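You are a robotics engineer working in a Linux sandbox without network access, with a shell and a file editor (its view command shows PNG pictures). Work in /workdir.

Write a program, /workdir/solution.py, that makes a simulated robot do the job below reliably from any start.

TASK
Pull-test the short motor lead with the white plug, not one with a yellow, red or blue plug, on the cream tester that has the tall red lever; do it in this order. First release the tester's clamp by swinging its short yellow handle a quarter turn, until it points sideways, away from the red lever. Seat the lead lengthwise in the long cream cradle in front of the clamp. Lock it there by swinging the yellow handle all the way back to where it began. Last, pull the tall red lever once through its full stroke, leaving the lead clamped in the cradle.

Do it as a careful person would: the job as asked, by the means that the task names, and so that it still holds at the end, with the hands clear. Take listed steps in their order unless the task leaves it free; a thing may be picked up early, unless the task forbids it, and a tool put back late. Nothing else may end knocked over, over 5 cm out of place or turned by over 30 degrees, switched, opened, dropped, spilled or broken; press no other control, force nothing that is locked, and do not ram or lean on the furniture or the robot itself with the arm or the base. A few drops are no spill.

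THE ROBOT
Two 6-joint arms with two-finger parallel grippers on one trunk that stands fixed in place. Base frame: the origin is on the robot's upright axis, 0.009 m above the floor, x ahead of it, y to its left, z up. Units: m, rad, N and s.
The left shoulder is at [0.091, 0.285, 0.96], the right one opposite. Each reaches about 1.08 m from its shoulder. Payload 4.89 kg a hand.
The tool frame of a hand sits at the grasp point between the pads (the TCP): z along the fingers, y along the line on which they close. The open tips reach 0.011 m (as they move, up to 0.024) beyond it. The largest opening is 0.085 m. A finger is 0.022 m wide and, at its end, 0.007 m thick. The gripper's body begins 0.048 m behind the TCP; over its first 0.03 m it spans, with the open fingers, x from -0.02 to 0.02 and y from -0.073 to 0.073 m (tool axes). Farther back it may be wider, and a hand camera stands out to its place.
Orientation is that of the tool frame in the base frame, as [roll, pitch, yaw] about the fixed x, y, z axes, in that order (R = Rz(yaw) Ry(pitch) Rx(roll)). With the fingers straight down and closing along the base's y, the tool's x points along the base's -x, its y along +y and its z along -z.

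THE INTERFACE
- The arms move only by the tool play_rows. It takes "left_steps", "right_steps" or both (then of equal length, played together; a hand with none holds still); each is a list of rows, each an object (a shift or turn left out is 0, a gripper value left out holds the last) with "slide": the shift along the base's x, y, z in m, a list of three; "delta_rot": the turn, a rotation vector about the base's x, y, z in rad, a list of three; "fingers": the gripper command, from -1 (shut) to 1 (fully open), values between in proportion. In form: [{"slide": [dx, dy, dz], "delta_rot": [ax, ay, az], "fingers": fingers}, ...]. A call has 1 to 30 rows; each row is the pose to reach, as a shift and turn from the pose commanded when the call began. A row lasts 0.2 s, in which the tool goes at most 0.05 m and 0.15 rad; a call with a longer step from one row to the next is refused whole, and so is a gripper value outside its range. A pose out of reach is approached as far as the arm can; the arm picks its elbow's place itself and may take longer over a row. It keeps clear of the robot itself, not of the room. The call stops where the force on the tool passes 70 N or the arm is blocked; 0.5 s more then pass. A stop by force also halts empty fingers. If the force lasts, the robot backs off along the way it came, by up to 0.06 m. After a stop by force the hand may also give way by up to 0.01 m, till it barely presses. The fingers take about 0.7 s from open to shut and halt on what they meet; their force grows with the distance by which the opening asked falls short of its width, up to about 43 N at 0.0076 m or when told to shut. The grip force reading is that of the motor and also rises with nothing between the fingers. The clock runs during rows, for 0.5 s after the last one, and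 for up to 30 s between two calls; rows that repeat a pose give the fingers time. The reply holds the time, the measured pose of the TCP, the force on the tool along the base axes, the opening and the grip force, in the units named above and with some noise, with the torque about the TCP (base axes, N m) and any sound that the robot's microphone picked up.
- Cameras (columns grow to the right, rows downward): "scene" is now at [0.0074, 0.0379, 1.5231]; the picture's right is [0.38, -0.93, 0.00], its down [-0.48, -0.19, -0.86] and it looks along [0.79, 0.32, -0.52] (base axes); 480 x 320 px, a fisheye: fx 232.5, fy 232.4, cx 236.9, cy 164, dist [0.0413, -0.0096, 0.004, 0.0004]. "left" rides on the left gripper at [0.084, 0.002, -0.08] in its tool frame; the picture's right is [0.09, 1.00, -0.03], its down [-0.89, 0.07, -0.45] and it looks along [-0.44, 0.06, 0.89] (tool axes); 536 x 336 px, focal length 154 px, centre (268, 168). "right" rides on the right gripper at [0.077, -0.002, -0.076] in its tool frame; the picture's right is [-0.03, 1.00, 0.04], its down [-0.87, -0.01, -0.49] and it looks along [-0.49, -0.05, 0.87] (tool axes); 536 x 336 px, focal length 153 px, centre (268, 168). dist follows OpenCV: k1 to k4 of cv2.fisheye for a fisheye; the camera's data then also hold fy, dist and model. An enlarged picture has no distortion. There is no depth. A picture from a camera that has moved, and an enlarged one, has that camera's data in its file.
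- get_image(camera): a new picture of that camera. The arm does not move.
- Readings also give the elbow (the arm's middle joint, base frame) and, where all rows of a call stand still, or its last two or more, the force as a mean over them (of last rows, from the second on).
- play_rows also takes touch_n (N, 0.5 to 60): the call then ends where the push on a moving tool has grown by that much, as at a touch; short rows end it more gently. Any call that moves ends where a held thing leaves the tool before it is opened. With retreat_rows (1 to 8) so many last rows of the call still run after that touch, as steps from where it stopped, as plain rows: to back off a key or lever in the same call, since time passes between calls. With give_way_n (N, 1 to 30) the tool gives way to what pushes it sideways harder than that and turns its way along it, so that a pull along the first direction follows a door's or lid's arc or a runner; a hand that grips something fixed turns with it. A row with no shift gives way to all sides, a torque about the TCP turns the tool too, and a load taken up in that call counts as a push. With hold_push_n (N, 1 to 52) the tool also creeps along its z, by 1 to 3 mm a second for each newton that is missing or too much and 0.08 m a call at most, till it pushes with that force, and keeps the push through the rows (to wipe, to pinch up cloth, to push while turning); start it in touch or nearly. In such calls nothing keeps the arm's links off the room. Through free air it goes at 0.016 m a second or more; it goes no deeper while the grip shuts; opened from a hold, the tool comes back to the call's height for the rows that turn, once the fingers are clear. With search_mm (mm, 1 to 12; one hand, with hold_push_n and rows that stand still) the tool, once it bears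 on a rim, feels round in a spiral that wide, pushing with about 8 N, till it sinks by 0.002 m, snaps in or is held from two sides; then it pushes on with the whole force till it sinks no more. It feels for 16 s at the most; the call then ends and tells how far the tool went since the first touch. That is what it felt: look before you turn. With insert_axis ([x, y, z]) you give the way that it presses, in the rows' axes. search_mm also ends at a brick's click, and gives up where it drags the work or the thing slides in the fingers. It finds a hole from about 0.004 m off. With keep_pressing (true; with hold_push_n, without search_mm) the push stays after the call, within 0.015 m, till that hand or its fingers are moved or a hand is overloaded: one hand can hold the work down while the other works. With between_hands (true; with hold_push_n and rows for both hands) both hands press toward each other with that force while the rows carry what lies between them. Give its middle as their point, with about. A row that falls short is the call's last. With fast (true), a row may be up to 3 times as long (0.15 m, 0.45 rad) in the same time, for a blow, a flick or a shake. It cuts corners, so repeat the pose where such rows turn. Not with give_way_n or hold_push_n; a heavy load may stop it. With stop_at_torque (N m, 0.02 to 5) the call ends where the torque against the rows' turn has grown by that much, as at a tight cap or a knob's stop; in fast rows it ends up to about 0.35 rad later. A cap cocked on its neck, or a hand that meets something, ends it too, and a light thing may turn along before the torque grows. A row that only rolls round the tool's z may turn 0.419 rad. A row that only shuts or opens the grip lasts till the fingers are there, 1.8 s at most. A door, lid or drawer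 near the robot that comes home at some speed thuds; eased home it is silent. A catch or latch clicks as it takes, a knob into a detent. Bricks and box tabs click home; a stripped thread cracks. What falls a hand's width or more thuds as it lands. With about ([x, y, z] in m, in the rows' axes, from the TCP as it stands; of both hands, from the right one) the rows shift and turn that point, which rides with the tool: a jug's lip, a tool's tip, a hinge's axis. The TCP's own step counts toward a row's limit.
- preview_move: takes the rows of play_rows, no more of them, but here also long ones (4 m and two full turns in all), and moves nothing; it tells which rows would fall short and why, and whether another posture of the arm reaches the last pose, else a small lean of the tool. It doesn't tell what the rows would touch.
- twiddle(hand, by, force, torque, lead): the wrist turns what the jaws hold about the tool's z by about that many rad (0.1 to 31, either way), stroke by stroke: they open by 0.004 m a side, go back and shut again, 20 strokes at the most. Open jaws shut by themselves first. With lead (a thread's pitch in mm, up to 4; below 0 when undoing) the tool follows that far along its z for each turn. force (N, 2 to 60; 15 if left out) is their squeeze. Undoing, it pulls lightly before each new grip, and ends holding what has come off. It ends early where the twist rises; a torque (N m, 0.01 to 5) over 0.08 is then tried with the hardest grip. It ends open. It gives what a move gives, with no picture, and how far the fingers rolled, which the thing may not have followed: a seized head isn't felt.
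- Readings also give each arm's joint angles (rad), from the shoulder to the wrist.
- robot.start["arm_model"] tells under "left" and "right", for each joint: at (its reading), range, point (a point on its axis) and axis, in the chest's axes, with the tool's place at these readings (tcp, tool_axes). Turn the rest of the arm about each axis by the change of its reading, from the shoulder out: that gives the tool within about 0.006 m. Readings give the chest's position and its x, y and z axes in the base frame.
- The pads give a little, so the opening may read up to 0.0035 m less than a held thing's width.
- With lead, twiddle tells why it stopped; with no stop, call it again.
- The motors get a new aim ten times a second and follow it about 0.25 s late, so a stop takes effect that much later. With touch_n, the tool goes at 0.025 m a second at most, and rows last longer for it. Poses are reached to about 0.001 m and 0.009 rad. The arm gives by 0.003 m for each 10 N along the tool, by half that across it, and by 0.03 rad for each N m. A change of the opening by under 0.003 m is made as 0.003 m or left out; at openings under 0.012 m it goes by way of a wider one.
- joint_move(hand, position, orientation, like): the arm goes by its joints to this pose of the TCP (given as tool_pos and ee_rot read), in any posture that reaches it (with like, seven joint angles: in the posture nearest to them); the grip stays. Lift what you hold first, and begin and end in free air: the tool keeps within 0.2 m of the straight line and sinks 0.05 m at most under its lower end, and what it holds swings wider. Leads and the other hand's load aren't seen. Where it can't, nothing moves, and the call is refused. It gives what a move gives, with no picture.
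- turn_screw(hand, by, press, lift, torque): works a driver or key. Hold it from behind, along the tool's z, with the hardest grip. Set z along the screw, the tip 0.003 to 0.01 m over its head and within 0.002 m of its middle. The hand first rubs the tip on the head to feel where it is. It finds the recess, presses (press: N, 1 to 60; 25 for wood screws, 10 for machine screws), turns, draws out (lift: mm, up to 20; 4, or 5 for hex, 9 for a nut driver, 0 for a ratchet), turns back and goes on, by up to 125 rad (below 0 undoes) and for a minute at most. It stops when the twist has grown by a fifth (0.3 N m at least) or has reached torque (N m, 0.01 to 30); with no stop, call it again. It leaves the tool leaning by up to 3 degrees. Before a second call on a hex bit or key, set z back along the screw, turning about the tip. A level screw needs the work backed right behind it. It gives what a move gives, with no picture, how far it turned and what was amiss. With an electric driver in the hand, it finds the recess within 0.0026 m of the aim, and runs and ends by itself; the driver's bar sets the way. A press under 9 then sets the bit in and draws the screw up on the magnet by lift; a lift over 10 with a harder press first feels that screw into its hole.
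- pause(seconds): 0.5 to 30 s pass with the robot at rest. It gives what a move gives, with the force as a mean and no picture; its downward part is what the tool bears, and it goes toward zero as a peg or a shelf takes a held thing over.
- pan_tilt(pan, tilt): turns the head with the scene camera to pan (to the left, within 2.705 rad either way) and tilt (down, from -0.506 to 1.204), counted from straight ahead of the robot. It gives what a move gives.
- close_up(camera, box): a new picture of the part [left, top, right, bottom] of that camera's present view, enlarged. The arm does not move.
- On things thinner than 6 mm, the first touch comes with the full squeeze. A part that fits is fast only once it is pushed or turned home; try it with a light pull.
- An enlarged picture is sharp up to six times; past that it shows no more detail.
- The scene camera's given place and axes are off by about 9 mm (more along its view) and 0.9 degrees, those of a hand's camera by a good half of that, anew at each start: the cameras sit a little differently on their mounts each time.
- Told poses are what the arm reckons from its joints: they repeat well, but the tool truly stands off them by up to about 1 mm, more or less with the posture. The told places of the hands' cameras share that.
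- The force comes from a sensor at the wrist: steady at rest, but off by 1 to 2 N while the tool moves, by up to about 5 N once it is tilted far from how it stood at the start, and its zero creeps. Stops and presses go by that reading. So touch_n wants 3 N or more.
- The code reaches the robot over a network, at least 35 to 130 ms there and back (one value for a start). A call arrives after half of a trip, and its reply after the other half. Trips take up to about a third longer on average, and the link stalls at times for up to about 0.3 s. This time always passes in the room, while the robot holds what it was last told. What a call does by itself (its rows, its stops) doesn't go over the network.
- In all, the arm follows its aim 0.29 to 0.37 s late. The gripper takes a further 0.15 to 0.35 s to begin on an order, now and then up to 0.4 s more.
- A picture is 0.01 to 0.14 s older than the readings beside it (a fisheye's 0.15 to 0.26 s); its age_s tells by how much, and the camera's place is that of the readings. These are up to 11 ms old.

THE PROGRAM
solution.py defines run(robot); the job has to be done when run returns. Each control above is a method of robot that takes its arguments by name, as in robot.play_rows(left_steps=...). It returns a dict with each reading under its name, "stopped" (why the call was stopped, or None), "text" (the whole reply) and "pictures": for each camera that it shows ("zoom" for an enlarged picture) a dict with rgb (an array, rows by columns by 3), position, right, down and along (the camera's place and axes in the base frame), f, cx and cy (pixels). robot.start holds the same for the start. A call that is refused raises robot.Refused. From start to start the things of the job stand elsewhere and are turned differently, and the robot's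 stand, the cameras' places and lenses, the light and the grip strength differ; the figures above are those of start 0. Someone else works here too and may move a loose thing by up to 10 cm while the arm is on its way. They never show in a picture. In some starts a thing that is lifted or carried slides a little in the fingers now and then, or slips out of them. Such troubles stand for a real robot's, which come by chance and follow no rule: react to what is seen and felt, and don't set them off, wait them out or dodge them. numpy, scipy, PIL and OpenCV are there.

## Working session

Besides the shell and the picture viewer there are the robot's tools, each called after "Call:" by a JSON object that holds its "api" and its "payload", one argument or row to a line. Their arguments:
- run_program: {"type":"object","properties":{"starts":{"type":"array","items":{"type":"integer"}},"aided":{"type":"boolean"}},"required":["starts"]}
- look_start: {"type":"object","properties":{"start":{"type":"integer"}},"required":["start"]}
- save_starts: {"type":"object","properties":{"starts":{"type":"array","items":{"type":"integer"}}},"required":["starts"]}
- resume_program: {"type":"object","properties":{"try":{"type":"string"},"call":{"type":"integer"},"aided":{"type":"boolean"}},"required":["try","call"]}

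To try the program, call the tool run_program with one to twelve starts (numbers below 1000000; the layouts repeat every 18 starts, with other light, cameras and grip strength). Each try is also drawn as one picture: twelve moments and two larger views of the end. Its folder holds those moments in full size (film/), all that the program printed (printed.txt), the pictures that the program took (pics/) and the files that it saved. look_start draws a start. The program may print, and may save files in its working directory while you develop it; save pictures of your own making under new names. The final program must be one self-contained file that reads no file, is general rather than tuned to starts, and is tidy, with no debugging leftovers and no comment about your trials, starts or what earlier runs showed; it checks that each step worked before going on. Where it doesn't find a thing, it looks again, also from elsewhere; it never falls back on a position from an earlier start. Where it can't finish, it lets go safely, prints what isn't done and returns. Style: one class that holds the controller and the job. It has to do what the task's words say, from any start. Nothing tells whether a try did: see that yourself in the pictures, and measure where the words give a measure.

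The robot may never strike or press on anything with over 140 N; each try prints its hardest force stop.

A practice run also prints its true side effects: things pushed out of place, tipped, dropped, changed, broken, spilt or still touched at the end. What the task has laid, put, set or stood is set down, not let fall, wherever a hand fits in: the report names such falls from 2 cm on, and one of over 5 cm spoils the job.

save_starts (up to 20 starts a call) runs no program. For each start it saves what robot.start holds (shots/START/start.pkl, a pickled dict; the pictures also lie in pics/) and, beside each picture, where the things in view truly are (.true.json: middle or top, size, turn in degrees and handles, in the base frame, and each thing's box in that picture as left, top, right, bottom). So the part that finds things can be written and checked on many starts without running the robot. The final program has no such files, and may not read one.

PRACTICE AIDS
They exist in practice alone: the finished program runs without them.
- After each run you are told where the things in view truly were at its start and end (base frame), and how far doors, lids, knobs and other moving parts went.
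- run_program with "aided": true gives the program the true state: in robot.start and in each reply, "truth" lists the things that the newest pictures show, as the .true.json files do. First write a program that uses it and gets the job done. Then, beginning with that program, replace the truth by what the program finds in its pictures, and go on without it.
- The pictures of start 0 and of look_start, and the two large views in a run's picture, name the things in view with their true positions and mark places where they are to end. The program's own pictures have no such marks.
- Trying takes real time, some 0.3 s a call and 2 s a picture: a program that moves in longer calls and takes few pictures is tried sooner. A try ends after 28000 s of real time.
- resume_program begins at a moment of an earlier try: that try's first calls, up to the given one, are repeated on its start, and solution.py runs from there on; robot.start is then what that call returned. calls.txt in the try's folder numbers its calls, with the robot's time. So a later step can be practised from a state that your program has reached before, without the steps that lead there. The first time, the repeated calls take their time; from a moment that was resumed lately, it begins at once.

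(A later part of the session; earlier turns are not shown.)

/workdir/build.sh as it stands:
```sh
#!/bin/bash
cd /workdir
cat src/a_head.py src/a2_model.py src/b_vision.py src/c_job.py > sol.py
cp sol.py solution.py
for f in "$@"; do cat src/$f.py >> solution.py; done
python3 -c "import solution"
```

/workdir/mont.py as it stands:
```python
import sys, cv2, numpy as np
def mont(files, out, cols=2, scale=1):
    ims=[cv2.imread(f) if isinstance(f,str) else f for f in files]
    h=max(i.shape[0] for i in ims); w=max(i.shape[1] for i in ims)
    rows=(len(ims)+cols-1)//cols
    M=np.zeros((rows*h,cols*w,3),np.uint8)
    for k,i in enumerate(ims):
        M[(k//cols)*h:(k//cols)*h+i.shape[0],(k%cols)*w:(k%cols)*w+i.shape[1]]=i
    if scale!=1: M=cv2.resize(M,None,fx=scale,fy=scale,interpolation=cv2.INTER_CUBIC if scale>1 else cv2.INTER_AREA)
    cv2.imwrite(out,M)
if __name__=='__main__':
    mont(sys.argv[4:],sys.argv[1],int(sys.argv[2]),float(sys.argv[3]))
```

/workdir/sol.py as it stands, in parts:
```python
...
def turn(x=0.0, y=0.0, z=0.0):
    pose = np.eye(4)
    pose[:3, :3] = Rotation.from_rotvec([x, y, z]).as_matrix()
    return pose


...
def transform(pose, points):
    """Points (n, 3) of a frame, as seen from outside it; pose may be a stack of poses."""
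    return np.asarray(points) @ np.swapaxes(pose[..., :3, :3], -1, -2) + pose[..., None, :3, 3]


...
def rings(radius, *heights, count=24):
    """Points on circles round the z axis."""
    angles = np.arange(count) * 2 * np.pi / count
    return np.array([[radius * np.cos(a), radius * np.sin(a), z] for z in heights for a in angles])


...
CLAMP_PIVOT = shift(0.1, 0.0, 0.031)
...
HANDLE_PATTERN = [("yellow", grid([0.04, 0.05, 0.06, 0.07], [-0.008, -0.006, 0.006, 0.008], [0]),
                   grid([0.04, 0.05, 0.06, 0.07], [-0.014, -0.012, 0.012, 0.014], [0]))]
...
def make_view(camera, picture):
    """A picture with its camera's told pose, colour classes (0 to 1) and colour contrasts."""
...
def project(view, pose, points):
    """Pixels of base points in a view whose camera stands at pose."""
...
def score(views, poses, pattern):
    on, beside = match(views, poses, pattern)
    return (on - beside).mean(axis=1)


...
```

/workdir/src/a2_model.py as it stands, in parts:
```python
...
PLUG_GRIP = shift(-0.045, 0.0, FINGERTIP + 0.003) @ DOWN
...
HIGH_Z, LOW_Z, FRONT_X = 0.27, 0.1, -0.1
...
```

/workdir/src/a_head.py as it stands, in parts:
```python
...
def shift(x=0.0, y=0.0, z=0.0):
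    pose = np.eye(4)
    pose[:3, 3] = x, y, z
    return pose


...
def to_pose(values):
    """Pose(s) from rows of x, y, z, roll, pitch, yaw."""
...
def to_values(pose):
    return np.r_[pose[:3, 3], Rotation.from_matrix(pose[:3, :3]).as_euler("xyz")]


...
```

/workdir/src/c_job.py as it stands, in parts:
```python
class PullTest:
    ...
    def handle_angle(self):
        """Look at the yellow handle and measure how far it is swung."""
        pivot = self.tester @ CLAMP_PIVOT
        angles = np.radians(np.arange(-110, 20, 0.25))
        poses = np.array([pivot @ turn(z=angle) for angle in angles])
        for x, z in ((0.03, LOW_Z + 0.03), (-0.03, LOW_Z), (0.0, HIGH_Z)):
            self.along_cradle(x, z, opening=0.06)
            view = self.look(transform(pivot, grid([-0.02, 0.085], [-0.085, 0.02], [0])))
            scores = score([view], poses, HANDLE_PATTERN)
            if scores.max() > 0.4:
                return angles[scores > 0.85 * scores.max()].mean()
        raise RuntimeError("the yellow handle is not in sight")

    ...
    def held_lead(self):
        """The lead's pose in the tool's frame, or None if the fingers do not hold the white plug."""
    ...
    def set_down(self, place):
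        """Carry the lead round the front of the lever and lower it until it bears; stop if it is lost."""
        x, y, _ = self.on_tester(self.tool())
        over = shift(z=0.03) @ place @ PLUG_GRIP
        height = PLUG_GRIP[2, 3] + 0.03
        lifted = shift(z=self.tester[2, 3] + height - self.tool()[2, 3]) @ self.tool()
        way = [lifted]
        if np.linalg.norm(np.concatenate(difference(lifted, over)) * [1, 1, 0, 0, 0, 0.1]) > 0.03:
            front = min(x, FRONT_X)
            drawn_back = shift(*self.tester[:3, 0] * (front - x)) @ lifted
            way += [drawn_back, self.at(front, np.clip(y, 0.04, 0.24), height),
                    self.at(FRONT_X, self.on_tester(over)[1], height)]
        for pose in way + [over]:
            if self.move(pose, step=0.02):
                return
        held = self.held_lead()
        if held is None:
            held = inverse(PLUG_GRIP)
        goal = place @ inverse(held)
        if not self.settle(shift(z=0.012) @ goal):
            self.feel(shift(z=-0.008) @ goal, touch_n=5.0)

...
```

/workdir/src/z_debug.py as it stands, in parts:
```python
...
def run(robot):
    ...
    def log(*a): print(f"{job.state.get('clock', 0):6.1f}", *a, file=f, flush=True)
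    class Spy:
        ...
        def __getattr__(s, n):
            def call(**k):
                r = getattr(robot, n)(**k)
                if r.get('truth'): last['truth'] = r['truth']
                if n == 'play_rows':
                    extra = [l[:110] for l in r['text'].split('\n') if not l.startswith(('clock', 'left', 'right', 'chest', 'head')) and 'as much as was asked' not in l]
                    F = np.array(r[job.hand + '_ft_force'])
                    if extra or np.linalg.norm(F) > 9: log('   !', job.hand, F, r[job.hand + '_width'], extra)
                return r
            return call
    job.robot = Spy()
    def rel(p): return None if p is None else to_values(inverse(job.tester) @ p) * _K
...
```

View /workdir/tmp/m.png

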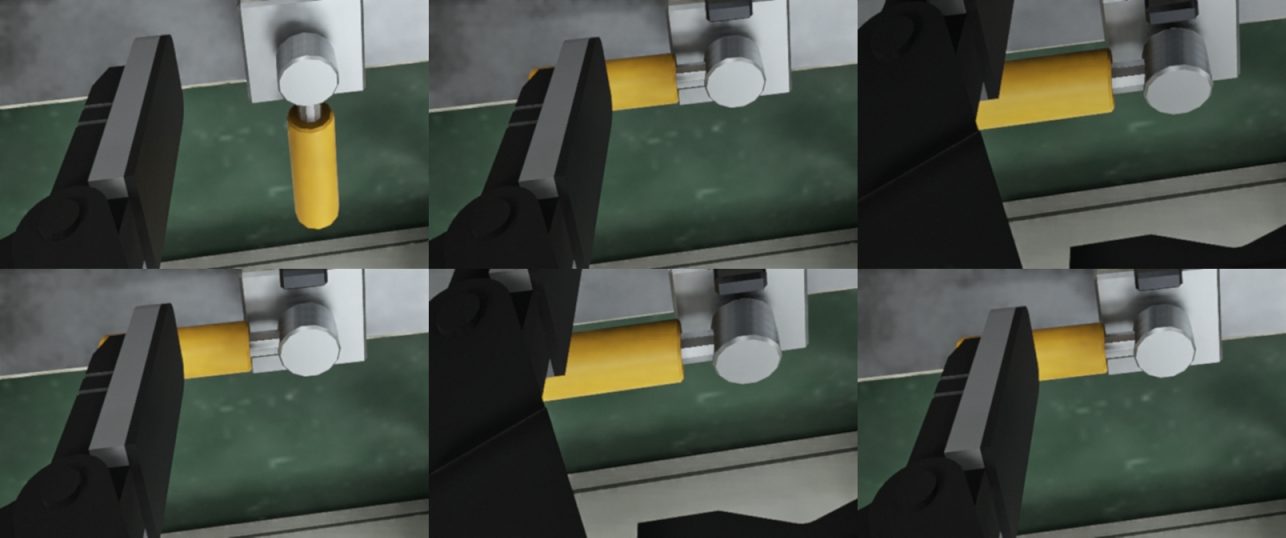

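```bash
cd /workdir && cat > t5.py <<'E'
import pickle, sys
from sol import *
from mont import mont
from PIL import Image
ims=[]
for r in ('009_start2','009_start7'):
    S=pickle.load(open(f'runs/{r}/shots.pkl','rb'))
    n=0
    for i,s in enumerate(S):
        if s['by']!='handle_angle': continue
        n+=1
        if n>3: break
        v=dict(make_view('x',s['view']),pose=s['view']['pose'])
        now=[t.get('now') for t in s['truth'] if t['name'].endswith('clamp')][0]
        P=s['tester']@CLAMP_PIVOT@turn(z=np.radians(now-90))
        cyl=transform(P@turn(y=np.pi/2),rings(0.0095,0.028,0.078))
        px=project(v,v['pose'],cyl)
        im=np.ascontiguousarray(v['rgb']).copy()
        cv2.polylines(im,[cv2.convexHull(px.astype(np.int32))],True,(255,0,255),1)
        Image.fromarray(im).save(f'tmp/h{len(ims)}.png'); ims.append(f'tmp/h{len(ims)}.png')
        angles = np.radians(np.arange(-110, 20, 0.25))
        sc=score([v],np.array([s['tester']@CLAMP_PIVOT@turn(z=a) for a in angles]),HANDLE_PATTERN)
        print(r,i,now,sc.max().round(2),np.degrees(angles[sc>0.85*sc.max()].mean())+90)
import os
os.system('python3 mont.py tmp/m.png 3 0.8 '+' '.join(ims))
E
python3 t5.py
```

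```text
009_start2 5 90.0 1.0 90.375
009_start2 6 0.0 0.23 3.607142857142847
009_start2 7 0.0 0.56 7.124999999999986
009_start7 5 90.0 1.0 90.625
009_start7 6 -0.0 0.5 2.0
009_start7 20 -0.0 0.5 3.249999999999986
```

View /workdir/tmp/m.png

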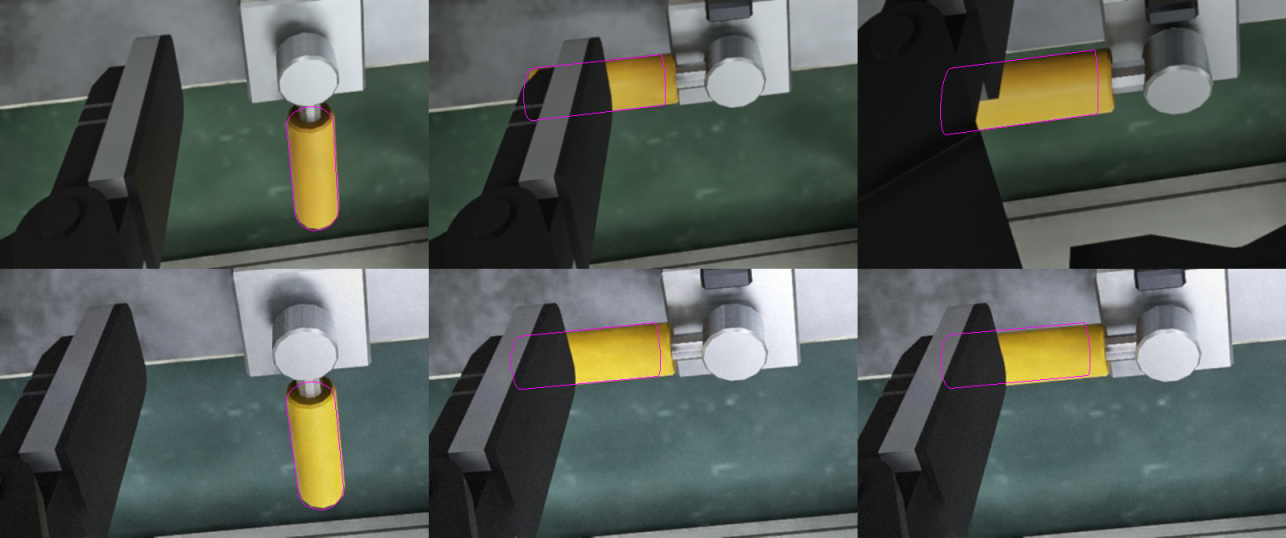

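```bash
cd /workdir && python3 - <<'E'
p='src/c_job.py'; s=open(p).read()
s=s.replace("""        for x, z in ((0.03, LOW_Z + 0.03), (-0.03, LOW_Z), (0.0, HIGH_Z)):
""","""        for x, z in ((0.09, LOW_Z + 0.05), (0.05, HIGH_Z), (0.1, LOW_Z + 0.02)):
""").replace("if scores.max() > 0.4:\n                return angles","if scores.max() > 0.55:\n                return angles")
s=s.replace("""        held = self.held_lead()
        if held is None:
            held = inverse(PLUG_GRIP)
        goal = place @ inverse(held)
""","""        held = self.held_lead()
        goal = place @ PLUG_GRIP
""")
open(p,'w').write(s)
p='src/z_debug.py'; s=open(p).read()
s=s.replace("""                return r
            return call""","""                T = [t for t in r.get('truth') or [] if t['name'] == 'finished motor lead']
                if T and job.hand:
                    t = T[0]; L = shift(*t['centre']) @ shift(z=-0.0053) @ turn(z=np.radians(t['yaw'] + 90))
                    held = r[job.hand + '_width'] < 0.0185 and job.holding_lead
                    tool = to_pose([*r[job.hand + '_tool_pos'], *r[job.hand + '_ee_rot']])
                    v = to_values(PLUG_GRIP @ inverse(tool) @ L) * _K if held else rel(L)
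                    v[4] = t['tilt']
                    if last.get('held') != held or np.abs(v - last['v'])[[0, 1, 2, 4, 5]].max() > 2: log('   lead', 'in hand' if held else 'lies', v); last['v'] = v
                    last['held'] = held
                return r
            return call""")
open(p,'w').write(s)
E
./build.sh z_debug
```

```text
(no output)
```

Call:
{"api": "run_program", "payload": {
  "starts": [2,3,4,5,6,8],
  "aided": true
}}

```text
start 2: the program crashed; ended at 6 s after 3 calls; force stops 0; side effects: none; picture: runs/010_start2/film.png
truly, at the start (base frame, m): pull tester clamp middle [0.699, -0.088, 0.879], turned to 90.0 degrees (shut 0.0, open 90.0); finished motor lead middle [0.571, 0.191, 0.792], turned -84.0 degrees; pull tester cradle top [0.564, -0.088, 0.848], turned -90.0 degrees; pull tester lever middle [0.634, 0.017, 0.959], turned to -0.0 degrees (shut 0.0, open 60.0); pull tester zero button middle [0.456, -0.205, 0.835], slid to -0.0 (shut 0.0, open 0.004); finished motor lead middle [0.569, 0.154, 0.792], turned -86.0 degrees; pull tester power switch middle [0.456, -0.11, 0.842], turned to 0.0 degrees (shut 0.0, open 90.0); finished motor lead middle [0.572, 0.108, 0.792], turned -86.0 degrees; crimped lead tray middle [0.571, 0.177, 0.79], turned -88.0 degrees; finished motor lead middle [0.57, 0.243, 0.792], turned -86.0 degrees; pull tester jaw middle [0.625, -0.088, 0.855], turned to 92.0 degrees (shut 0.0, open 94.0); flux cleaner jug middle [0.782, 0.286, 0.919], turned -115.0 degrees; sleeved lead tray middle [0.372, 0.18, 0.79], turned -95.0 degrees; crimped motor lead middle [0.369, 0.157, 0.792], turned -95.0 degrees; crimped motor lead middle [0.379, 0.247, 0.792], turned -96.0 degrees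; crimped motor lead middle [0.367, 0.111, 0.792], turned -93.0 degrees
truly, at the end (base frame, m): pull tester clamp middle [0.699, -0.088, 0.879], turned to 90.0 degrees (shut 0.0, open 90.0); finished motor lead middle [0.571, 0.191, 0.792], turned -84.0 degrees; pull tester cradle top [0.564, -0.088, 0.848], turned -90.0 degrees; pull tester lever middle [0.634, 0.017, 0.959], turned to -0.0 degrees (shut 0.0, open 60.0); pull tester jaw middle [0.625, -0.088, 0.855], turned to 92.0 degrees (shut 0.0, open 94.0); pull tester power switch middle [0.456, -0.11, 0.842], turned to 0.0 degrees (shut 0.0, open 90.0); pull tester zero button middle [0.456, -0.205, 0.835], slid to -0.0 (shut 0.0, open 0.004); finished motor lead middle [0.572, 0.108, 0.792], turned -86.0 degrees; shim tube middle [0.84, 0.022, 0.834], turned 53.0 degrees; finished motor lead middle [0.569, 0.154, 0.792], turned -86.0 degrees; crimped lead tray middle [0.571, 0.177, 0.79], turned -88.0 degrees; crimped motor lead middle [0.367, 0.111, 0.792], turned -93.0 degrees
truly, parts that move: pull tester clamp turns from 0 (shut) to 90 (open) degrees: 90 at the start, 90 to 90 on the way, 90 at the end; pull tester lever turns from 0 (shut) to 60 (open) degrees: -0 at the start, -0 to -0 on the way, -0 at the end; pull tester zero button slides from 0 (shut) to 4 (open) mm: -0 at the start, -0 to -0 on the way, -0 at the end; pull tester power switch turns from 0 (shut) to 90 (open) degrees: 0 at the start, 0 to 0 on the way, 0 at the end; pull tester jaw turns from 0 (shut) to 94 (open) degrees: 92 at the start, 92 to 92 on the way, 92 at the end
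Traceback (most recent call last):
  File "solution.py", line 874, in run
    job.run()
    ~~~~~~~^^
  File "solution.py", line 299, in run
    step()
    ~~~~^^
  File "solution.py", line 291, in <lambda>
    ("release the clamp", lambda: self.swing_handle(RELEASED)),
                                  ~~~~~~~~~~~~~~~~~^^^^^^^^^^
  File "solution.py", line 414, in swing_handle
    self.use(self.hand_for([self.handle_grip(angle, 0.06) for angle in (LOCKED, RELEASED)]))
    ~~~~~~~~^^^^^^^^^^^^^^^^^^^^^^^^^^^^^^^^^^^^^^^^^^^^^^^^^^^^^^^^^^^^^^^^^^^^^^^^^^^^^^^^
  File "solution.py", line 712, in use
    self.survey()
    ~~~~~~~~~~~^^
  File "solution.py", line 346, in survey
    views.append(self.look(transform(self.tester, corners), margin=14))
                 ~~~~~~~~~^^^^^^^^^^^^^^^^^^^^^^^^^^^^^^^^^^^^^^^^^^^^
  File "solution.py", line 855, in w
    r = g(*a, **k); s = show(r, *a)
  File "solution.py", line 651, in look
    reply = self.robot.close_up(camera=self.hand, box=[int(edge) for edge in (*low, *high)])
  File "solution.py", line 833, in call
    held = r[job.hand + '_width'] < 0.0185 and job.holding_lead
           ~^^^^^^^^^^^^^^^^^^^^^
KeyError: 'left_width'

start 3: the program crashed; ended at 7 s after 3 calls; force stops 0; side effects: none; picture: runs/010_start3/film.png
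truly, at the start (base frame, m): pull tester clamp middle [0.757, -0.203, 0.882], turned to 90.0 degrees (shut 0.0, open 90.0); finished motor lead middle [0.532, 0.133, 0.795], turned -91.0 degrees; pull tester cradle top [0.622, -0.217, 0.851], turned -84.0 degrees; pull tester lever middle [0.681, -0.105, 0.962], turned to -0.0 degrees (shut 0.0, open 60.0); pull tester zero button middle [0.527, -0.346, 0.838], slid to -0.0 (shut 0.0, open 0.004); pull tester power switch middle [0.517, -0.251, 0.844], turned to 0.0 degrees (shut 0.0, open 90.0); finished motor lead middle [0.526, 0.088, 0.795], turned -85.0 degrees; finished motor lead middle [0.526, 0.177, 0.795], turned -86.0 degrees; finished motor lead middle [0.53, 0.041, 0.795], turned -85.0 degrees; crimped lead tray middle [0.527, 0.111, 0.793], turned -87.0 degrees; sleeved lead tray middle [0.32, 0.093, 0.793], turned -79.0 degrees; crimped motor lead middle [0.323, 0.07, 0.795], turned -80.0 degrees; pull tester jaw middle [0.683, -0.211, 0.858], turned to 92.0 degrees (shut 0.0, open 94.0); crimped motor lead middle [0.334, 0.025, 0.795], turned -77.0 degrees
truly, at the end (base frame, m): pull tester clamp middle [0.757, -0.203, 0.882], turned to 90.0 degrees (shut 0.0, open 90.0); finished motor lead middle [0.532, 0.133, 0.795], turned -91.0 degrees; pull tester cradle top [0.622, -0.217, 0.851], turned -84.0 degrees; pull tester lever middle [0.681, -0.105, 0.962], turned to -0.0 degrees (shut 0.0, open 60.0); pull tester jaw middle [0.683, -0.211, 0.858], turned to 92.0 degrees (shut 0.0, open 94.0); sleeve heater fan middle [0.565, 0.541, 1.082], turned to 0.0 degrees (shut 0.0, open 360.0); pull tester power switch middle [0.517, -0.251, 0.844], turned to 0.0 degrees (shut 0.0, open 90.0);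 sleeve heater nozzle middle [0.593, 0.544, 1.035], slid to 0.0 (shut 0.0, open 0.08); pull tester zero button middle [0.527, -0.346, 0.838], slid to -0.0 (shut 0.0, open 0.004); sleeve heater heat dial middle [0.45, 0.38, 0.844], turned to 0.0 degrees (shut 0.0, open 100.0); sleeve heater power switch middle [0.44, 0.475, 0.844], turned to 0.0 degrees (shut 0.0, open 90.0); finished motor lead middle [0.53, 0.041, 0.795], turned -85.0 degrees
truly, parts that move: pull tester clamp turns from 0 (shut) to 90 (open) degrees: 90 at the start, 90 to 90 on the way, 90 at the end; pull tester lever turns from 0 (shut) to 60 (open) degrees: -0 at the start, -0 to -0 on the way, -0 at the end; pull tester zero button slides from 0 (shut) to 4 (open) mm: -0 at the start, -0 to -0 on the way, -0 at the end; pull tester power switch turns from 0 (shut) to 90 (open) degrees: 0 at the start, 0 to 0 on the way, 0 at the end; pull tester jaw turns from 0 (shut) to 94 (open) degrees: 92 at the start, 92 to 92 on the way, 92 at the end; sleeve heater fan turns from 0 (shut) to 360 (open) degrees: 0 at the start, 0 to 0 on the way, 0 at the end; sleeve heater nozzle slides from 0 (shut) to 80 (open) mm: 0 at the start, 0 to 0 on the way, 0 at the end; sleeve heater heat dial turns from 0 (shut) to 100 (open) degrees: 0 at the start, 0 to 0 on the way, 0 at the end
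Traceback (most recent call last):
  File "solution.py", line 874, in run
    job.run()
    ~~~~~~~^^
  File "solution.py", line 299, in run
    step()
    ~~~~^^
  File "solution.py", line 291, in <lambda>
    ("release the clamp", lambda: self.swing_handle(RELEASED)),
                                  ~~~~~~~~~~~~~~~~~^^^^^^^^^^
  File "solution.py", line 414, in swing_handle
    self.use(self.hand_for([self.handle_grip(angle, 0.06) for angle in (LOCKED, RELEASED)]))
    ~~~~~~~~^^^^^^^^^^^^^^^^^^^^^^^^^^^^^^^^^^^^^^^^^^^^^^^^^^^^^^^^^^^^^^^^^^^^^^^^^^^^^^^^
  File "solution.py", line 712, in use
    self.survey()
    ~~~~~~~~~~~^^
  File "solution.py", line 346, in survey
    views.append(self.look(transform(self.tester, corners), margin=14))
                 ~~~~~~~~~^^^^^^^^^^^^^^^^^^^^^^^^^^^^^^^^^^^^^^^^^^^^
  File "solution.py", line 855, in w
    r = g(*a, **k); s = show(r, *a)
  File "solution.py", line 651, in look
    reply = self.robot.close_up(camera=self.hand, box=[int(edge) for edge in (*low, *high)])
  File "solution.py", line 833, in call
    held = r[job.hand + '_width'] < 0.0185 and job.holding_lead
           ~^^^^^^^^^^^^^^^^^^^^^
KeyError: 'right_width'

start 4: the program crashed; ended at 7 s after 3 calls; force stops 0; side effects: none; picture: runs/010_start4/film.png
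truly, at the start (base frame, m): pull tester clamp middle [0.729, -0.127, 0.869], turned to 90.0 degrees (shut 0.0, open 90.0); finished motor lead middle [0.648, 0.268, 0.782], turned -93.0 degrees; pull tester cradle top [0.595, -0.114, 0.838], turned -95.0 degrees; pull tester lever middle [0.673, -0.016, 0.949], turned to -0.0 degrees (shut 0.0, open 60.0); pull tester zero button middle [0.477, -0.222, 0.825], slid to -0.0 (shut 0.0, open 0.004); pull tester jaw middle [0.656, -0.12, 0.846], turned to 92.0 degrees (shut 0.0, open 94.0); pull tester power switch middle [0.485, -0.127, 0.832], turned to 0.0 degrees (shut 0.0, open 90.0); finished motor lead middle [0.635, 0.167, 0.782], turned -98.0 degrees; finished motor lead middle [0.642, 0.213, 0.782], turned -98.0 degrees; crimped motor lead middle [0.42, 0.195, 0.782], turned -89.0 degrees; crimped motor lead middle [0.419, 0.241, 0.782], turned -91.0 degrees; sleeved lead tray middle [0.42, 0.264, 0.78], turned -91.0 degrees; crimped lead tray middle [0.648, 0.235, 0.78], turned -100.0 degrees
truly, at the end (base frame, m): pull tester clamp middle [0.729, -0.127, 0.869], turned to 90.0 degrees (shut 0.0, open 90.0); finished motor lead middle [0.648, 0.268, 0.782], turned -93.0 degrees; pull tester cradle top [0.595, -0.114, 0.838], turned -95.0 degrees; pull tester lever middle [0.673, -0.016, 0.949], turned to -0.0 degrees (shut 0.0, open 60.0); pull tester jaw middle [0.656, -0.12, 0.846], turned to 92.0 degrees (shut 0.0, open 94.0); pull tester power switch middle [0.485, -0.127, 0.832], turned to 0.0 degrees (shut 0.0, open 90.0); pull tester zero button middle [0.477, -0.222, 0.825], slid to -0.0 (shut 0.0, open 0.004); shaft tube middle [0.819, 0.008, 0.824], turned 55.0 degrees; finished motor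 lead middle [0.635, 0.167, 0.782], turned -98.0 degrees
truly, parts that move: pull tester clamp turns from 0 (shut) to 90 (open) degrees: 90 at the start, 90 to 90 on the way, 90 at the end; pull tester lever turns from 0 (shut) to 60 (open) degrees: -0 at the start, -0 to -0 on the way, -0 at the end; pull tester zero button slides from 0 (shut) to 4 (open) mm: -0 at the start, -0 to -0 on the way, -0 at the end; pull tester jaw turns from 0 (shut) to 94 (open) degrees: 92 at the start, 92 to 92 on the way, 92 at the end; pull tester power switch turns from 0 (shut) to 90 (open) degrees: 0 at the start, 0 to 0 on the way, 0 at the end
Traceback (most recent call last):
  File "solution.py", line 874, in run
    job.run()
    ~~~~~~~^^
  File "solution.py", line 299, in run
    step()
    ~~~~^^
  File "solution.py", line 291, in <lambda>
    ("release the clamp", lambda: self.swing_handle(RELEASED)),
                                  ~~~~~~~~~~~~~~~~~^^^^^^^^^^
  File "solution.py", line 414, in swing_handle
    self.use(self.hand_for([self.handle_grip(angle, 0.06) for angle in (LOCKED, RELEASED)]))
    ~~~~~~~~^^^^^^^^^^^^^^^^^^^^^^^^^^^^^^^^^^^^^^^^^^^^^^^^^^^^^^^^^^^^^^^^^^^^^^^^^^^^^^^^
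  File "solution.py", line 712, in use
    self.survey()
    ~~~~~~~~~~~^^
  File "solution.py", line 346, in survey
    views.append(self.look(transform(self.tester, corners), margin=14))
                 ~~~~~~~~~^^^^^^^^^^^^^^^^^^^^^^^^^^^^^^^^^^^^^^^^^^^^
  File "solution.py", line 855, in w
    r = g(*a, **k); s = show(r, *a)
  File "solution.py", line 651, in look
    reply = self.robot.close_up(camera=self.hand, box=[int(edge) for edge in (*low, *high)])
  File "solution.py", line 833, in call
    held = r[job.hand + '_width'] < 0.0185 and job.holding_lead
           ~^^^^^^^^^^^^^^^^^^^^^
KeyError: 'left_width'

start 5: the program crashed; ended at 7 s after 3 calls; force stops 0; side effects: none; picture: runs/010_start5/film.png
truly, at the start (base frame, m): pull tester clamp middle [0.784, 0.115, 0.885], turned to 90.0 degrees (shut 0.0, open 90.0); finished motor lead middle [0.776, 0.471, 0.798], turned -78.0 degrees; pull tester cradle top [0.649, 0.113, 0.854], turned -89.0 degrees; pull tester lever middle [0.717, 0.219, 0.965], turned to -0.0 degrees (shut 0.0, open 60.0); crimped motor lead middle [0.585, 0.423, 0.798], turned -93.0 degrees; crimped motor lead middle [0.585, 0.377, 0.798], turned -90.0 degrees; sleeved lead tray middle [0.586, 0.446, 0.796], turned -93.0 degrees; crimped motor lead middle [0.591, 0.513, 0.798], turned -93.0 degrees; finished motor lead middle [0.786, 0.424, 0.798], turned -83.0 degrees; finished motor lead middle [0.791, 0.377, 0.798], turned -84.0 degrees; finished motor lead middle [0.783, 0.513, 0.798], turned -84.0 degrees; crimped lead tray middle [0.787, 0.447, 0.796], turned -86.0 degrees; pull tester zero button middle [0.543, -0.006, 0.841], slid to -0.0 (shut 0.0, open 0.004); sleeve heater heat dial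 middle [0.53, 0.723, 0.848], turned to 0.0 degrees (shut 0.0, open 100.0); pull tester power switch middle [0.541, 0.089, 0.848], turned to 0.0 degrees (shut 0.0, open 90.0); pull tester jaw middle [0.71, 0.114, 0.862], turned to 92.0 degrees (shut 0.0, open 94.0)
truly, at the end (base frame, m): pull tester clamp middle [0.784, 0.115, 0.885], turned to 90.0 degrees (shut 0.0, open 90.0); finished motor lead middle [0.776, 0.471, 0.798], turned -78.0 degrees; pull tester cradle top [0.649, 0.113, 0.854], turned -89.0 degrees; pull tester lever middle [0.717, 0.219, 0.965], turned to -0.0 degrees (shut 0.0, open 60.0); pull tester jaw middle [0.71, 0.114, 0.862], turned to 92.0 degrees (shut 0.0, open 94.0); pull tester power switch middle [0.541, 0.089, 0.848], turned to 0.0 degrees (shut 0.0, open 90.0); pull tester zero button middle [0.543, -0.006, 0.841], slid to -0.0 (shut 0.0, open 0.004); circlip tube middle [0.912, 0.178, 0.84], turned -151.0 degrees; crimped motor lead middle [0.585, 0.377, 0.798], turned -90.0 degrees; finished motor lead middle [0.791, 0.377, 0.798], turned -84.0 degrees
truly, parts that move: pull tester clamp turns from 0 (shut) to 90 (open) degrees: 90 at the start, 90 to 90 on the way, 90 at the end; pull tester lever turns from 0 (shut) to 60 (open) degrees: -0 at the start, -0 to -0 on the way, -0 at the end; pull tester zero button slides from 0 (shut) to 4 (open) mm: -0 at the start, -0 to -0 on the way, -0 at the end; sleeve heater heat dial turns from 0 (shut) to 100 (open) degrees: 0 at the start, 0 to 0 on the way, 0 at the end; pull tester power switch turns from 0 (shut) to 90 (open) degrees: 0 at the start, 0 to 0 on the way, 0 at the end; pull tester jaw turns from 0 (shut) to 94 (open) degrees: 92 at the start, 92 to 92 on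 the way, 92 at the end
Traceback (most recent call last):
  File "solution.py", line 874, in run
    job.run()
    ~~~~~~~^^
  File "solution.py", line 299, in run
    step()
    ~~~~^^
  File "solution.py", line 291, in <lambda>
    ("release the clamp", lambda: self.swing_handle(RELEASED)),
                                  ~~~~~~~~~~~~~~~~~^^^^^^^^^^
  File "solution.py", line 414, in swing_handle
    self.use(self.hand_for([self.handle_grip(angle, 0.06) for angle in (LOCKED, RELEASED)]))
    ~~~~~~~~^^^^^^^^^^^^^^^^^^^^^^^^^^^^^^^^^^^^^^^^^^^^^^^^^^^^^^^^^^^^^^^^^^^^^^^^^^^^^^^^
  File "solution.py", line 712, in use
    self.survey()
    ~~~~~~~~~~~^^
  File "solution.py", line 346, in survey
    views.append(self.look(transform(self.tester, corners), margin=14))
                 ~~~~~~~~~^^^^^^^^^^^^^^^^^^^^^^^^^^^^^^^^^^^^^^^^^^^^
  File "solution.py", line 855, in w
    r = g(*a, **k); s = show(r, *a)
  File "solution.py", line 651, in look
    reply = self.robot.close_up(camera=self.hand, box=[int(edge) for edge in (*low, *high)])
  File "solution.py", line 833, in call
    held = r[job.hand + '_width'] < 0.0185 and job.holding_lead
           ~^^^^^^^^^^^^^^^^^^^^^
KeyError: 'left_width'

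start 6: the program crashed; ended at 6 s after 3 calls; force stops 0; side effects: none; picture: runs/010_start6/film.png
truly, at the start (base frame, m): pull tester clamp middle [0.687, -0.145, 0.87], turned to 90.0 degrees (shut 0.0, open 90.0); finished motor lead middle [0.584, 0.19, 0.784], turned -96.0 degrees; pull tester cradle top [0.552, -0.136, 0.839], turned -94.0 degrees; pull tester lever middle [0.628, -0.036, 0.95], turned to -0.0 degrees (shut 0.0, open 60.0); finished motor lead middle [0.567, 0.144, 0.784], turned -93.0 degrees; finished motor lead middle [0.564, 0.097, 0.784], turned -94.0 degrees; crimped lead tray middle [0.571, 0.166, 0.781], turned -96.0 degrees; finished motor lead middle [0.579, 0.232, 0.784], turned -94.0 degrees; pull tester zero button middle [0.437, -0.246, 0.827], slid to -0.0 (shut 0.0, open 0.004); pull tester jaw middle [0.613, -0.14, 0.847], turned to 92.0 degrees (shut 0.0, open 94.0); shaft tube middle [0.768, 0.212, 0.825], turned -4.0 degrees; sleeved lead tray middle [0.365, 0.187, 0.781], turned -89.0 degrees; crimped motor lead middle [0.368, 0.118, 0.784], turned -86.0 degrees; crimped motor lead middle [0.365, 0.164, 0.784], turned -89.0 degrees; pull tester power switch middle [0.443, -0.152, 0.833], turned to 0.0 degrees (shut 0.0, open 90.0); crimped motor lead middle [0.365, 0.254, 0.784], turned -89.0 degrees
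truly, at the end (base frame, m): pull tester clamp middle [0.687, -0.145, 0.87], turned to 90.0 degrees (shut 0.0, open 90.0); finished motor lead middle [0.584, 0.19, 0.784], turned -96.0 degrees; pull tester cradle top [0.552, -0.136, 0.839], turned -94.0 degrees; pull tester lever middle [0.628, -0.036, 0.95], turned to -0.0 degrees (shut 0.0, open 60.0); pull tester jaw middle [0.613, -0.14, 0.847], turned to 92.0 degrees (shut 0.0, open 94.0); pull tester power switch middle [0.443, -0.152, 0.833], turned to 0.0 degrees (shut 0.0, open 90.0); pull tester zero button middle [0.437, -0.246, 0.827], slid to -0.0 (shut 0.0, open 0.004); finished motor lead middle [0.564, 0.097, 0.784], turned -94.0 degrees; finished motor lead middle [0.567, 0.144, 0.784], turned -93.0 degrees
truly, parts that move: pull tester clamp turns from 0 (shut) to 90 (open) degrees: 90 at the start, 90 to 90 on the way, 90 at the end; pull tester lever turns from 0 (shut) to 60 (open) degrees: -0 at the start, -0 to -0 on the way, -0 at the end; pull tester zero button slides from 0 (shut) to 4 (open) mm: -0 at the start, -0 to -0 on the way, -0 at the end; pull tester jaw turns from 0 (shut) to 94 (open) degrees: 92 at the start, 92 to 92 on the way, 92 at the end; pull tester power switch turns from 0 (shut) to 90 (open) degrees: 0 at the start, 0 to 0 on the way, 0 at the end
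Traceback (most recent call last):
  File "solution.py", line 874, in run
    job.run()
    ~~~~~~~^^
  File "solution.py", line 299, in run
    step()
    ~~~~^^
  File "solution.py", line 291, in <lambda>
    ("release the clamp", lambda: self.swing_handle(RELEASED)),
                                  ~~~~~~~~~~~~~~~~~^^^^^^^^^^
  File "solution.py", line 414, in swing_handle
    self.use(self.hand_for([self.handle_grip(angle, 0.06) for angle in (LOCKED, RELEASED)]))
    ~~~~~~~~^^^^^^^^^^^^^^^^^^^^^^^^^^^^^^^^^^^^^^^^^^^^^^^^^^^^^^^^^^^^^^^^^^^^^^^^^^^^^^^^
  File "solution.py", line 712, in use
    self.survey()
    ~~~~~~~~~~~^^
  File "solution.py", line 346, in survey
    views.append(self.look(transform(self.tester, corners), margin=14))
                 ~~~~~~~~~^^^^^^^^^^^^^^^^^^^^^^^^^^^^^^^^^^^^^^^^^^^^
  File "solution.py", line 855, in w
    r = g(*a, **k); s = show(r, *a)
  File "solution.py", line 651, in look
    reply = self.robot.close_up(camera=self.hand, box=[int(edge) for edge in (*low, *high)])
  File "solution.py", line 833, in call
    held = r[job.hand + '_width'] < 0.0185 and job.holding_lead
           ~^^^^^^^^^^^^^^^^^^^^^
KeyError: 'left_width'

start 8: the program crashed; ended at 7 s after 3 calls; force stops 0; side effects: none; picture: runs/010_start8/film.png
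truly, at the start (base frame, m): pull tester clamp middle [0.797, -0.153, 0.872], turned to 90.0 degrees (shut 0.0, open 90.0); finished motor lead middle [0.764, 0.206, 0.785], turned -80.0 degrees; pull tester cradle top [0.662, -0.169, 0.84], turned -83.0 degrees; pull tester lever middle [0.719, -0.057, 0.952], turned to -0.0 degrees (shut 0.0, open 60.0); pull tester power switch middle [0.558, -0.204, 0.834], turned to 0.0 degrees (shut 0.0, open 90.0); pull tester zero button middle [0.568, -0.298, 0.828], slid to -0.0 (shut 0.0, open 0.004); crimped motor lead middle [0.558, 0.095, 0.785], turned -79.0 degrees; crimped motor lead middle [0.549, 0.14, 0.785], turned -81.0 degrees; sleeved lead tray middle [0.546, 0.164, 0.782], turned -81.0 degrees; crimped motor lead middle [0.537, 0.23, 0.785], turned -82.0 degrees; pull tester jaw middle [0.723, -0.162, 0.848], turned to 92.0 degrees (shut 0.0, open 94.0)
truly, at the end (base frame, m): pull tester clamp middle [0.797, -0.153, 0.872], turned to 90.0 degrees (shut 0.0, open 90.0); finished motor lead middle [0.764, 0.206, 0.785], turned -80.0 degrees; pull tester cradle top [0.662, -0.169, 0.84], turned -83.0 degrees; pull tester lever middle [0.719, -0.057, 0.952], turned to -0.0 degrees (shut 0.0, open 60.0); pull tester jaw middle [0.723, -0.162, 0.848], turned to 92.0 degrees (shut 0.0, open 94.0); pull tester power switch middle [0.558, -0.204, 0.834], turned to 0.0 degrees (shut 0.0, open 90.0); sleeve heater fan middle [0.598, 0.589, 1.071], turned to 0.0 degrees (shut 0.0, open 360.0); pull tester zero button middle [0.568, -0.298, 0.828], slid to -0.0 (shut 0.0, open 0.004); sleeve heater nozzle middle [0.625, 0.592, 1.025], slid to 0.0 (shut 0.0, open 0.08); finished motor lead middle [0.774, 0.114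, 0.785], turned -77.0 degrees; sleeve heater heat dial middle [0.484, 0.427, 0.834], turned to 0.0 degrees (shut 0.0, open 100.0); crimped motor lead middle [0.558, 0.095, 0.785], turned -79.0 degrees
truly, parts that move: pull tester clamp turns from 0 (shut) to 90 (open) degrees: 90 at the start, 90 to 90 on the way, 90 at the end; pull tester lever turns from 0 (shut) to 60 (open) degrees: -0 at the start, -0 to -0 on the way, -0 at the end; pull tester power switch turns from 0 (shut) to 90 (open) degrees: 0 at the start, 0 to 0 on the way, 0 at the end; pull tester zero button slides from 0 (shut) to 4 (open) mm: -0 at the start, -0 to -0 on the way, -0 at the end; pull tester jaw turns from 0 (shut) to 94 (open) degrees: 92 at the start, 92 to 92 on the way, 92 at the end; sleeve heater fan turns from 0 (shut) to 360 (open) degrees: 0 at the start, 0 to 0 on the way, 0 at the end; sleeve heater nozzle slides from 0 (shut) to 80 (open) mm: 0 at the start, 0 to 0 on the way, 0 at the end; sleeve heater heat dial turns from 0 (shut) to 100 (open) degrees: 0 at the start, 0 to 0 on the way, 0 at the end
Traceback (most recent call last):
  File "solution.py", line 874, in run
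    job.run()
    ~~~~~~~^^
  File "solution.py", line 299, in run
    step()
    ~~~~^^
  File "solution.py", line 291, in <lambda>
    ("release the clamp", lambda: self.swing_handle(RELEASED)),
                                  ~~~~~~~~~~~~~~~~~^^^^^^^^^^
  File "solution.py", line 414, in swing_handle
    self.use(self.hand_for([self.handle_grip(angle, 0.06) for angle in (LOCKED, RELEASED)]))
    ~~~~~~~~^^^^^^^^^^^^^^^^^^^^^^^^^^^^^^^^^^^^^^^^^^^^^^^^^^^^^^^^^^^^^^^^^^^^^^^^^^^^^^^^
  File "solution.py", line 712, in use
    self.survey()
    ~~~~~~~~~~~^^
  File "solution.py", line 346, in survey
    views.append(self.look(transform(self.tester, corners), margin=14))
                 ~~~~~~~~~^^^^^^^^^^^^^^^^^^^^^^^^^^^^^^^^^^^^^^^^^^^^
  File "solution.py", line 855, in w
    r = g(*a, **k); s = show(r, *a)
  File "solution.py", line 651, in look
    reply = self.robot.close_up(camera=self.hand, box=[int(edge) for edge in (*low, *high)])
  File "solution.py", line 833, in call
    held = r[job.hand + '_width'] < 0.0185 and job.holding_lead
           ~^^^^^^^^^^^^^^^^^^^^^
KeyError: 'right_width'
```

```bash
cd /workdir && python3 - <<'E'
p='src/z_debug.py'; s=open(p).read()
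s=s.replace("                if T and job.hand:\n","                if T and job.hand and job.tester is not None:\n                    q = r if job.hand + '_width' in r else job.state\n")
s=s.replace("held = r[job.hand + '_width']","held = q[job.hand + '_width']").replace("tool = to_pose([*r[job.hand + '_tool_pos'], *r[job.hand + '_ee_rot']])","tool = to_pose([*q[job.hand + '_tool_pos'], *q[job.hand + '_ee_rot']])")
s=s.replace("""        job.run()
    finally:""","""        job.run()
    except Exception as e:
        traceback.print_exc(file=f); f.flush(); print('CRASH', repr(e))
    finally:""")
open(p,'w').write(s)
E
./build.sh z_debug; sed -n 10,32p src/z_debug.py
```

```text
    class Spy:
        Refused = robot.Refused; start = robot.start
        def __getattr__(s, n):
            def call(**k):
                r = getattr(robot, n)(**k)
                if r.get('truth'): last['truth'] = r['truth']
                if n == 'play_rows':
                    extra = [l[:110] for l in r['text'].split('\n') if not l.startswith(('clock', 'left', 'right', 'chest', 'head')) and 'as much as was asked' not in l]
                    F = np.array(r[job.hand + '_ft_force'])
                    if extra or np.linalg.norm(F) > 9: log('   !', job.hand, F, r[job.hand + '_width'], extra)
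                T = [t for t in r.get('truth') or [] if t['name'] == 'finished motor lead']
                if T and job.hand and job.tester is not None:
                    q = r if job.hand + '_width' in r else job.state
                    t = T[0]; L = shift(*t['centre']) @ shift(z=-0.0053) @ turn(z=np.radians(t['yaw'] + 90))
                    held = q[job.hand + '_width'] < 0.0185 and job.holding_lead
                    tool = to_pose([*q[job.hand + '_tool_pos'], *q[job.hand + '_ee_rot']])
                    v = to_values(PLUG_GRIP @ inverse(tool) @ L) * _K if held else rel(L)
                    v[4] = t['tilt']
                    if last.get('held') != held or np.abs(v - last['v'])[[0, 1, 2, 4, 5]].max() > 2: log('   lead', 'in hand' if held else 'lies', v); last['v'] = v
                    last['held'] = held
                return r
            return call
    job.robot = Spy()
```

Call:
{"api": "run_program", "payload": {
  "starts": [2,3],
  "aided": true
}}

```text
start 2: the program ran to its end; ended at 198 s after 99 calls; force stops 0; side effects: none; picture: runs/011_start2/film.png
truly, at the start (base frame, m): pull tester clamp middle [0.699, -0.088, 0.879], turned to 90.0 degrees (shut 0.0, open 90.0); finished motor lead middle [0.571, 0.191, 0.792], turned -84.0 degrees; pull tester cradle top [0.564, -0.088, 0.848], turned -90.0 degrees; pull tester lever middle [0.634, 0.017, 0.959], turned to -0.0 degrees (shut 0.0, open 60.0); pull tester zero button middle [0.456, -0.205, 0.835], slid to -0.0 (shut 0.0, open 0.004); finished motor lead middle [0.569, 0.154, 0.792], turned -86.0 degrees; pull tester power switch middle [0.456, -0.11, 0.842], turned to 0.0 degrees (shut 0.0, open 90.0); finished motor lead middle [0.572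, 0.108, 0.792], turned -86.0 degrees; crimped lead tray middle [0.571, 0.177, 0.79], turned -88.0 degrees; finished motor lead middle [0.57, 0.243, 0.792], turned -86.0 degrees; pull tester jaw middle [0.625, -0.088, 0.855], turned to 92.0 degrees (shut 0.0, open 94.0); flux cleaner jug middle [0.782, 0.286, 0.919], turned -115.0 degrees; sleeved lead tray middle [0.372, 0.18, 0.79], turned -95.0 degrees; crimped motor lead middle [0.369, 0.157, 0.792], turned -95.0 degrees; crimped motor lead middle [0.379, 0.247, 0.792], turned -96.0 degrees; crimped motor lead middle [0.367, 0.111, 0.792], turned -93.0 degrees
truly, at the end (base frame, m): pull tester clamp middle [0.699, -0.088, 0.879], turned to 89.4 degrees (shut 0.0, open 90.0); finished motor lead middle [0.566, -0.088, 0.853], turned -90.0 degrees; pull tester cradle top [0.564, -0.088, 0.848], turned -90.0 degrees; pull tester lever middle [0.634, 0.017, 0.959], turned to -0.0 degrees (shut 0.0, open 60.0); pull tester power switch middle [0.456, -0.11, 0.842], turned to 0.0 degrees (shut 0.0, open 90.0); pull tester jaw middle [0.625, -0.088, 0.856], turned to 91.4 degrees (shut 0.0, open 94.0); pull tester zero button middle [0.456, -0.205, 0.835], slid to -0.0 (shut 0.0, open 0.004); finished motor lead middle [0.572, 0.108, 0.792], turned -86.0 degrees; finished motor lead middle [0.569, 0.154, 0.792], turned -85.0 degrees; crimped motor lead middle [0.367, 0.111, 0.792], turned -93.0 degrees; crimped lead tray middle [0.571, 0.177, 0.79], turned -88.0 degrees; crimped motor lead middle [0.369, 0.157, 0.792], turned -95.0 degrees; shim tube middle [0.84, 0.022, 0.834], turned 53.0 degrees
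truly, parts that move: pull tester clamp turns from 0 (shut) to 90 (open) degrees: 90 at the start, -0 to 90 on the way, 89.4 at the end; pull tester lever turns from 0 (shut) to 60 (open) degrees: -0 at the start, -0 to 60 on the way, -0 at the end; pull tester zero button slides from 0 (shut) to 4 (open) mm: -0 at the start, -0 to -0 on the way, -0 at the end; pull tester power switch turns from 0 (shut) to 90 (open) degrees: 0 at the start, 0 to 0 on the way, 0 at the end; pull tester jaw turns from 0 (shut) to 94 (open) degrees: 92 at the start, -0 to 92 on the way, 91.4 at the end; sleeve heater heat dial turns from 0 (shut) to 100 (open) degrees: 0 at the start, 0 to 0 on the way, 0 at the end; sleeve heater nozzle slides from 0 (shut) to 80 (open) mm: 0 at the start, 0 to 0 on the way, 0 at the end
Done: the lead with the white plug is pull-tested and stays clamped in the cradle.

start 3: the program ran to its end; ended at 235 s after 115 calls; force stops 0; side effects: none; picture: runs/011_start3/film.png
truly, at the start (base frame, m): pull tester clamp middle [0.757, -0.203, 0.882], turned to 90.0 degrees (shut 0.0, open 90.0); finished motor lead middle [0.532, 0.133, 0.795], turned -91.0 degrees; pull tester cradle top [0.622, -0.217, 0.851], turned -84.0 degrees; pull tester lever middle [0.681, -0.105, 0.962], turned to -0.0 degrees (shut 0.0, open 60.0); pull tester zero button middle [0.527, -0.346, 0.838], slid to -0.0 (shut 0.0, open 0.004); pull tester power switch middle [0.517, -0.251, 0.844], turned to 0.0 degrees (shut 0.0, open 90.0); finished motor lead middle [0.526, 0.088, 0.795], turned -85.0 degrees; finished motor lead middle [0.526, 0.177, 0.795], turned -86.0 degrees; finished motor lead middle [0.53, 0.041, 0.795], turned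 -85.0 degrees; crimped lead tray middle [0.527, 0.111, 0.793], turned -87.0 degrees; sleeved lead tray middle [0.32, 0.093, 0.793], turned -79.0 degrees; crimped motor lead middle [0.323, 0.07, 0.795], turned -80.0 degrees; pull tester jaw middle [0.683, -0.211, 0.858], turned to 92.0 degrees (shut 0.0, open 94.0); crimped motor lead middle [0.334, 0.025, 0.795], turned -77.0 degrees
truly, at the end (base frame, m): pull tester clamp middle [0.757, -0.203, 0.882], turned to 89.4 degrees (shut 0.0, open 90.0); finished motor lead middle [0.624, -0.217, 0.856], turned -83.0 degrees; pull tester cradle top [0.622, -0.217, 0.851], turned -84.0 degrees; pull tester lever middle [0.681, -0.105, 0.962], turned to -0.0 degrees (shut 0.0, open 60.0); pull tester power switch middle [0.517, -0.251, 0.844], turned to 0.0 degrees (shut 0.0, open 90.0); pull tester jaw middle [0.683, -0.211, 0.858], turned to 91.4 degrees (shut 0.0, open 94.0); pull tester zero button middle [0.527, -0.346, 0.838], slid to -0.0 (shut 0.0, open 0.004); finished motor lead middle [0.53, 0.041, 0.795], turned -85.0 degrees; finished motor lead middle [0.526, 0.088, 0.795], turned -85.0 degrees
truly, parts that move: pull tester clamp turns from 0 (shut) to 90 (open) degrees: 90 at the start, -0 to 90 on the way, 89.4 at the end; pull tester lever turns from 0 (shut) to 60 (open) degrees: -0 at the start, -0 to 60 on the way, -0 at the end; pull tester zero button slides from 0 (shut) to 4 (open) mm: -0 at the start, -0 to -0 on the way, -0 at the end; pull tester power switch turns from 0 (shut) to 90 (open) degrees: 0 at the start, 0 to 0 on the way, 0 at the end; pull tester jaw turns from 0 (shut) to 94 (open) degrees: 92 at the start, -0 to 92 on the way, 91.4 at the end; sleeve heater fan turns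 from 0 (shut) to 360 (open) degrees: 0 at the start, 0 to 0 on the way, 0 at the end; sleeve heater nozzle slides from 0 (shut) to 80 (open) mm: 0 at the start, 0 to 0 on the way, 0 at the end; sleeve heater heat dial turns from 0 (shut) to 100 (open) degrees: 0 at the start, 0 to 0 on the way, 0 at the end
Done: the lead with the white plug is pull-tested and stays clamped in the cradle.
```

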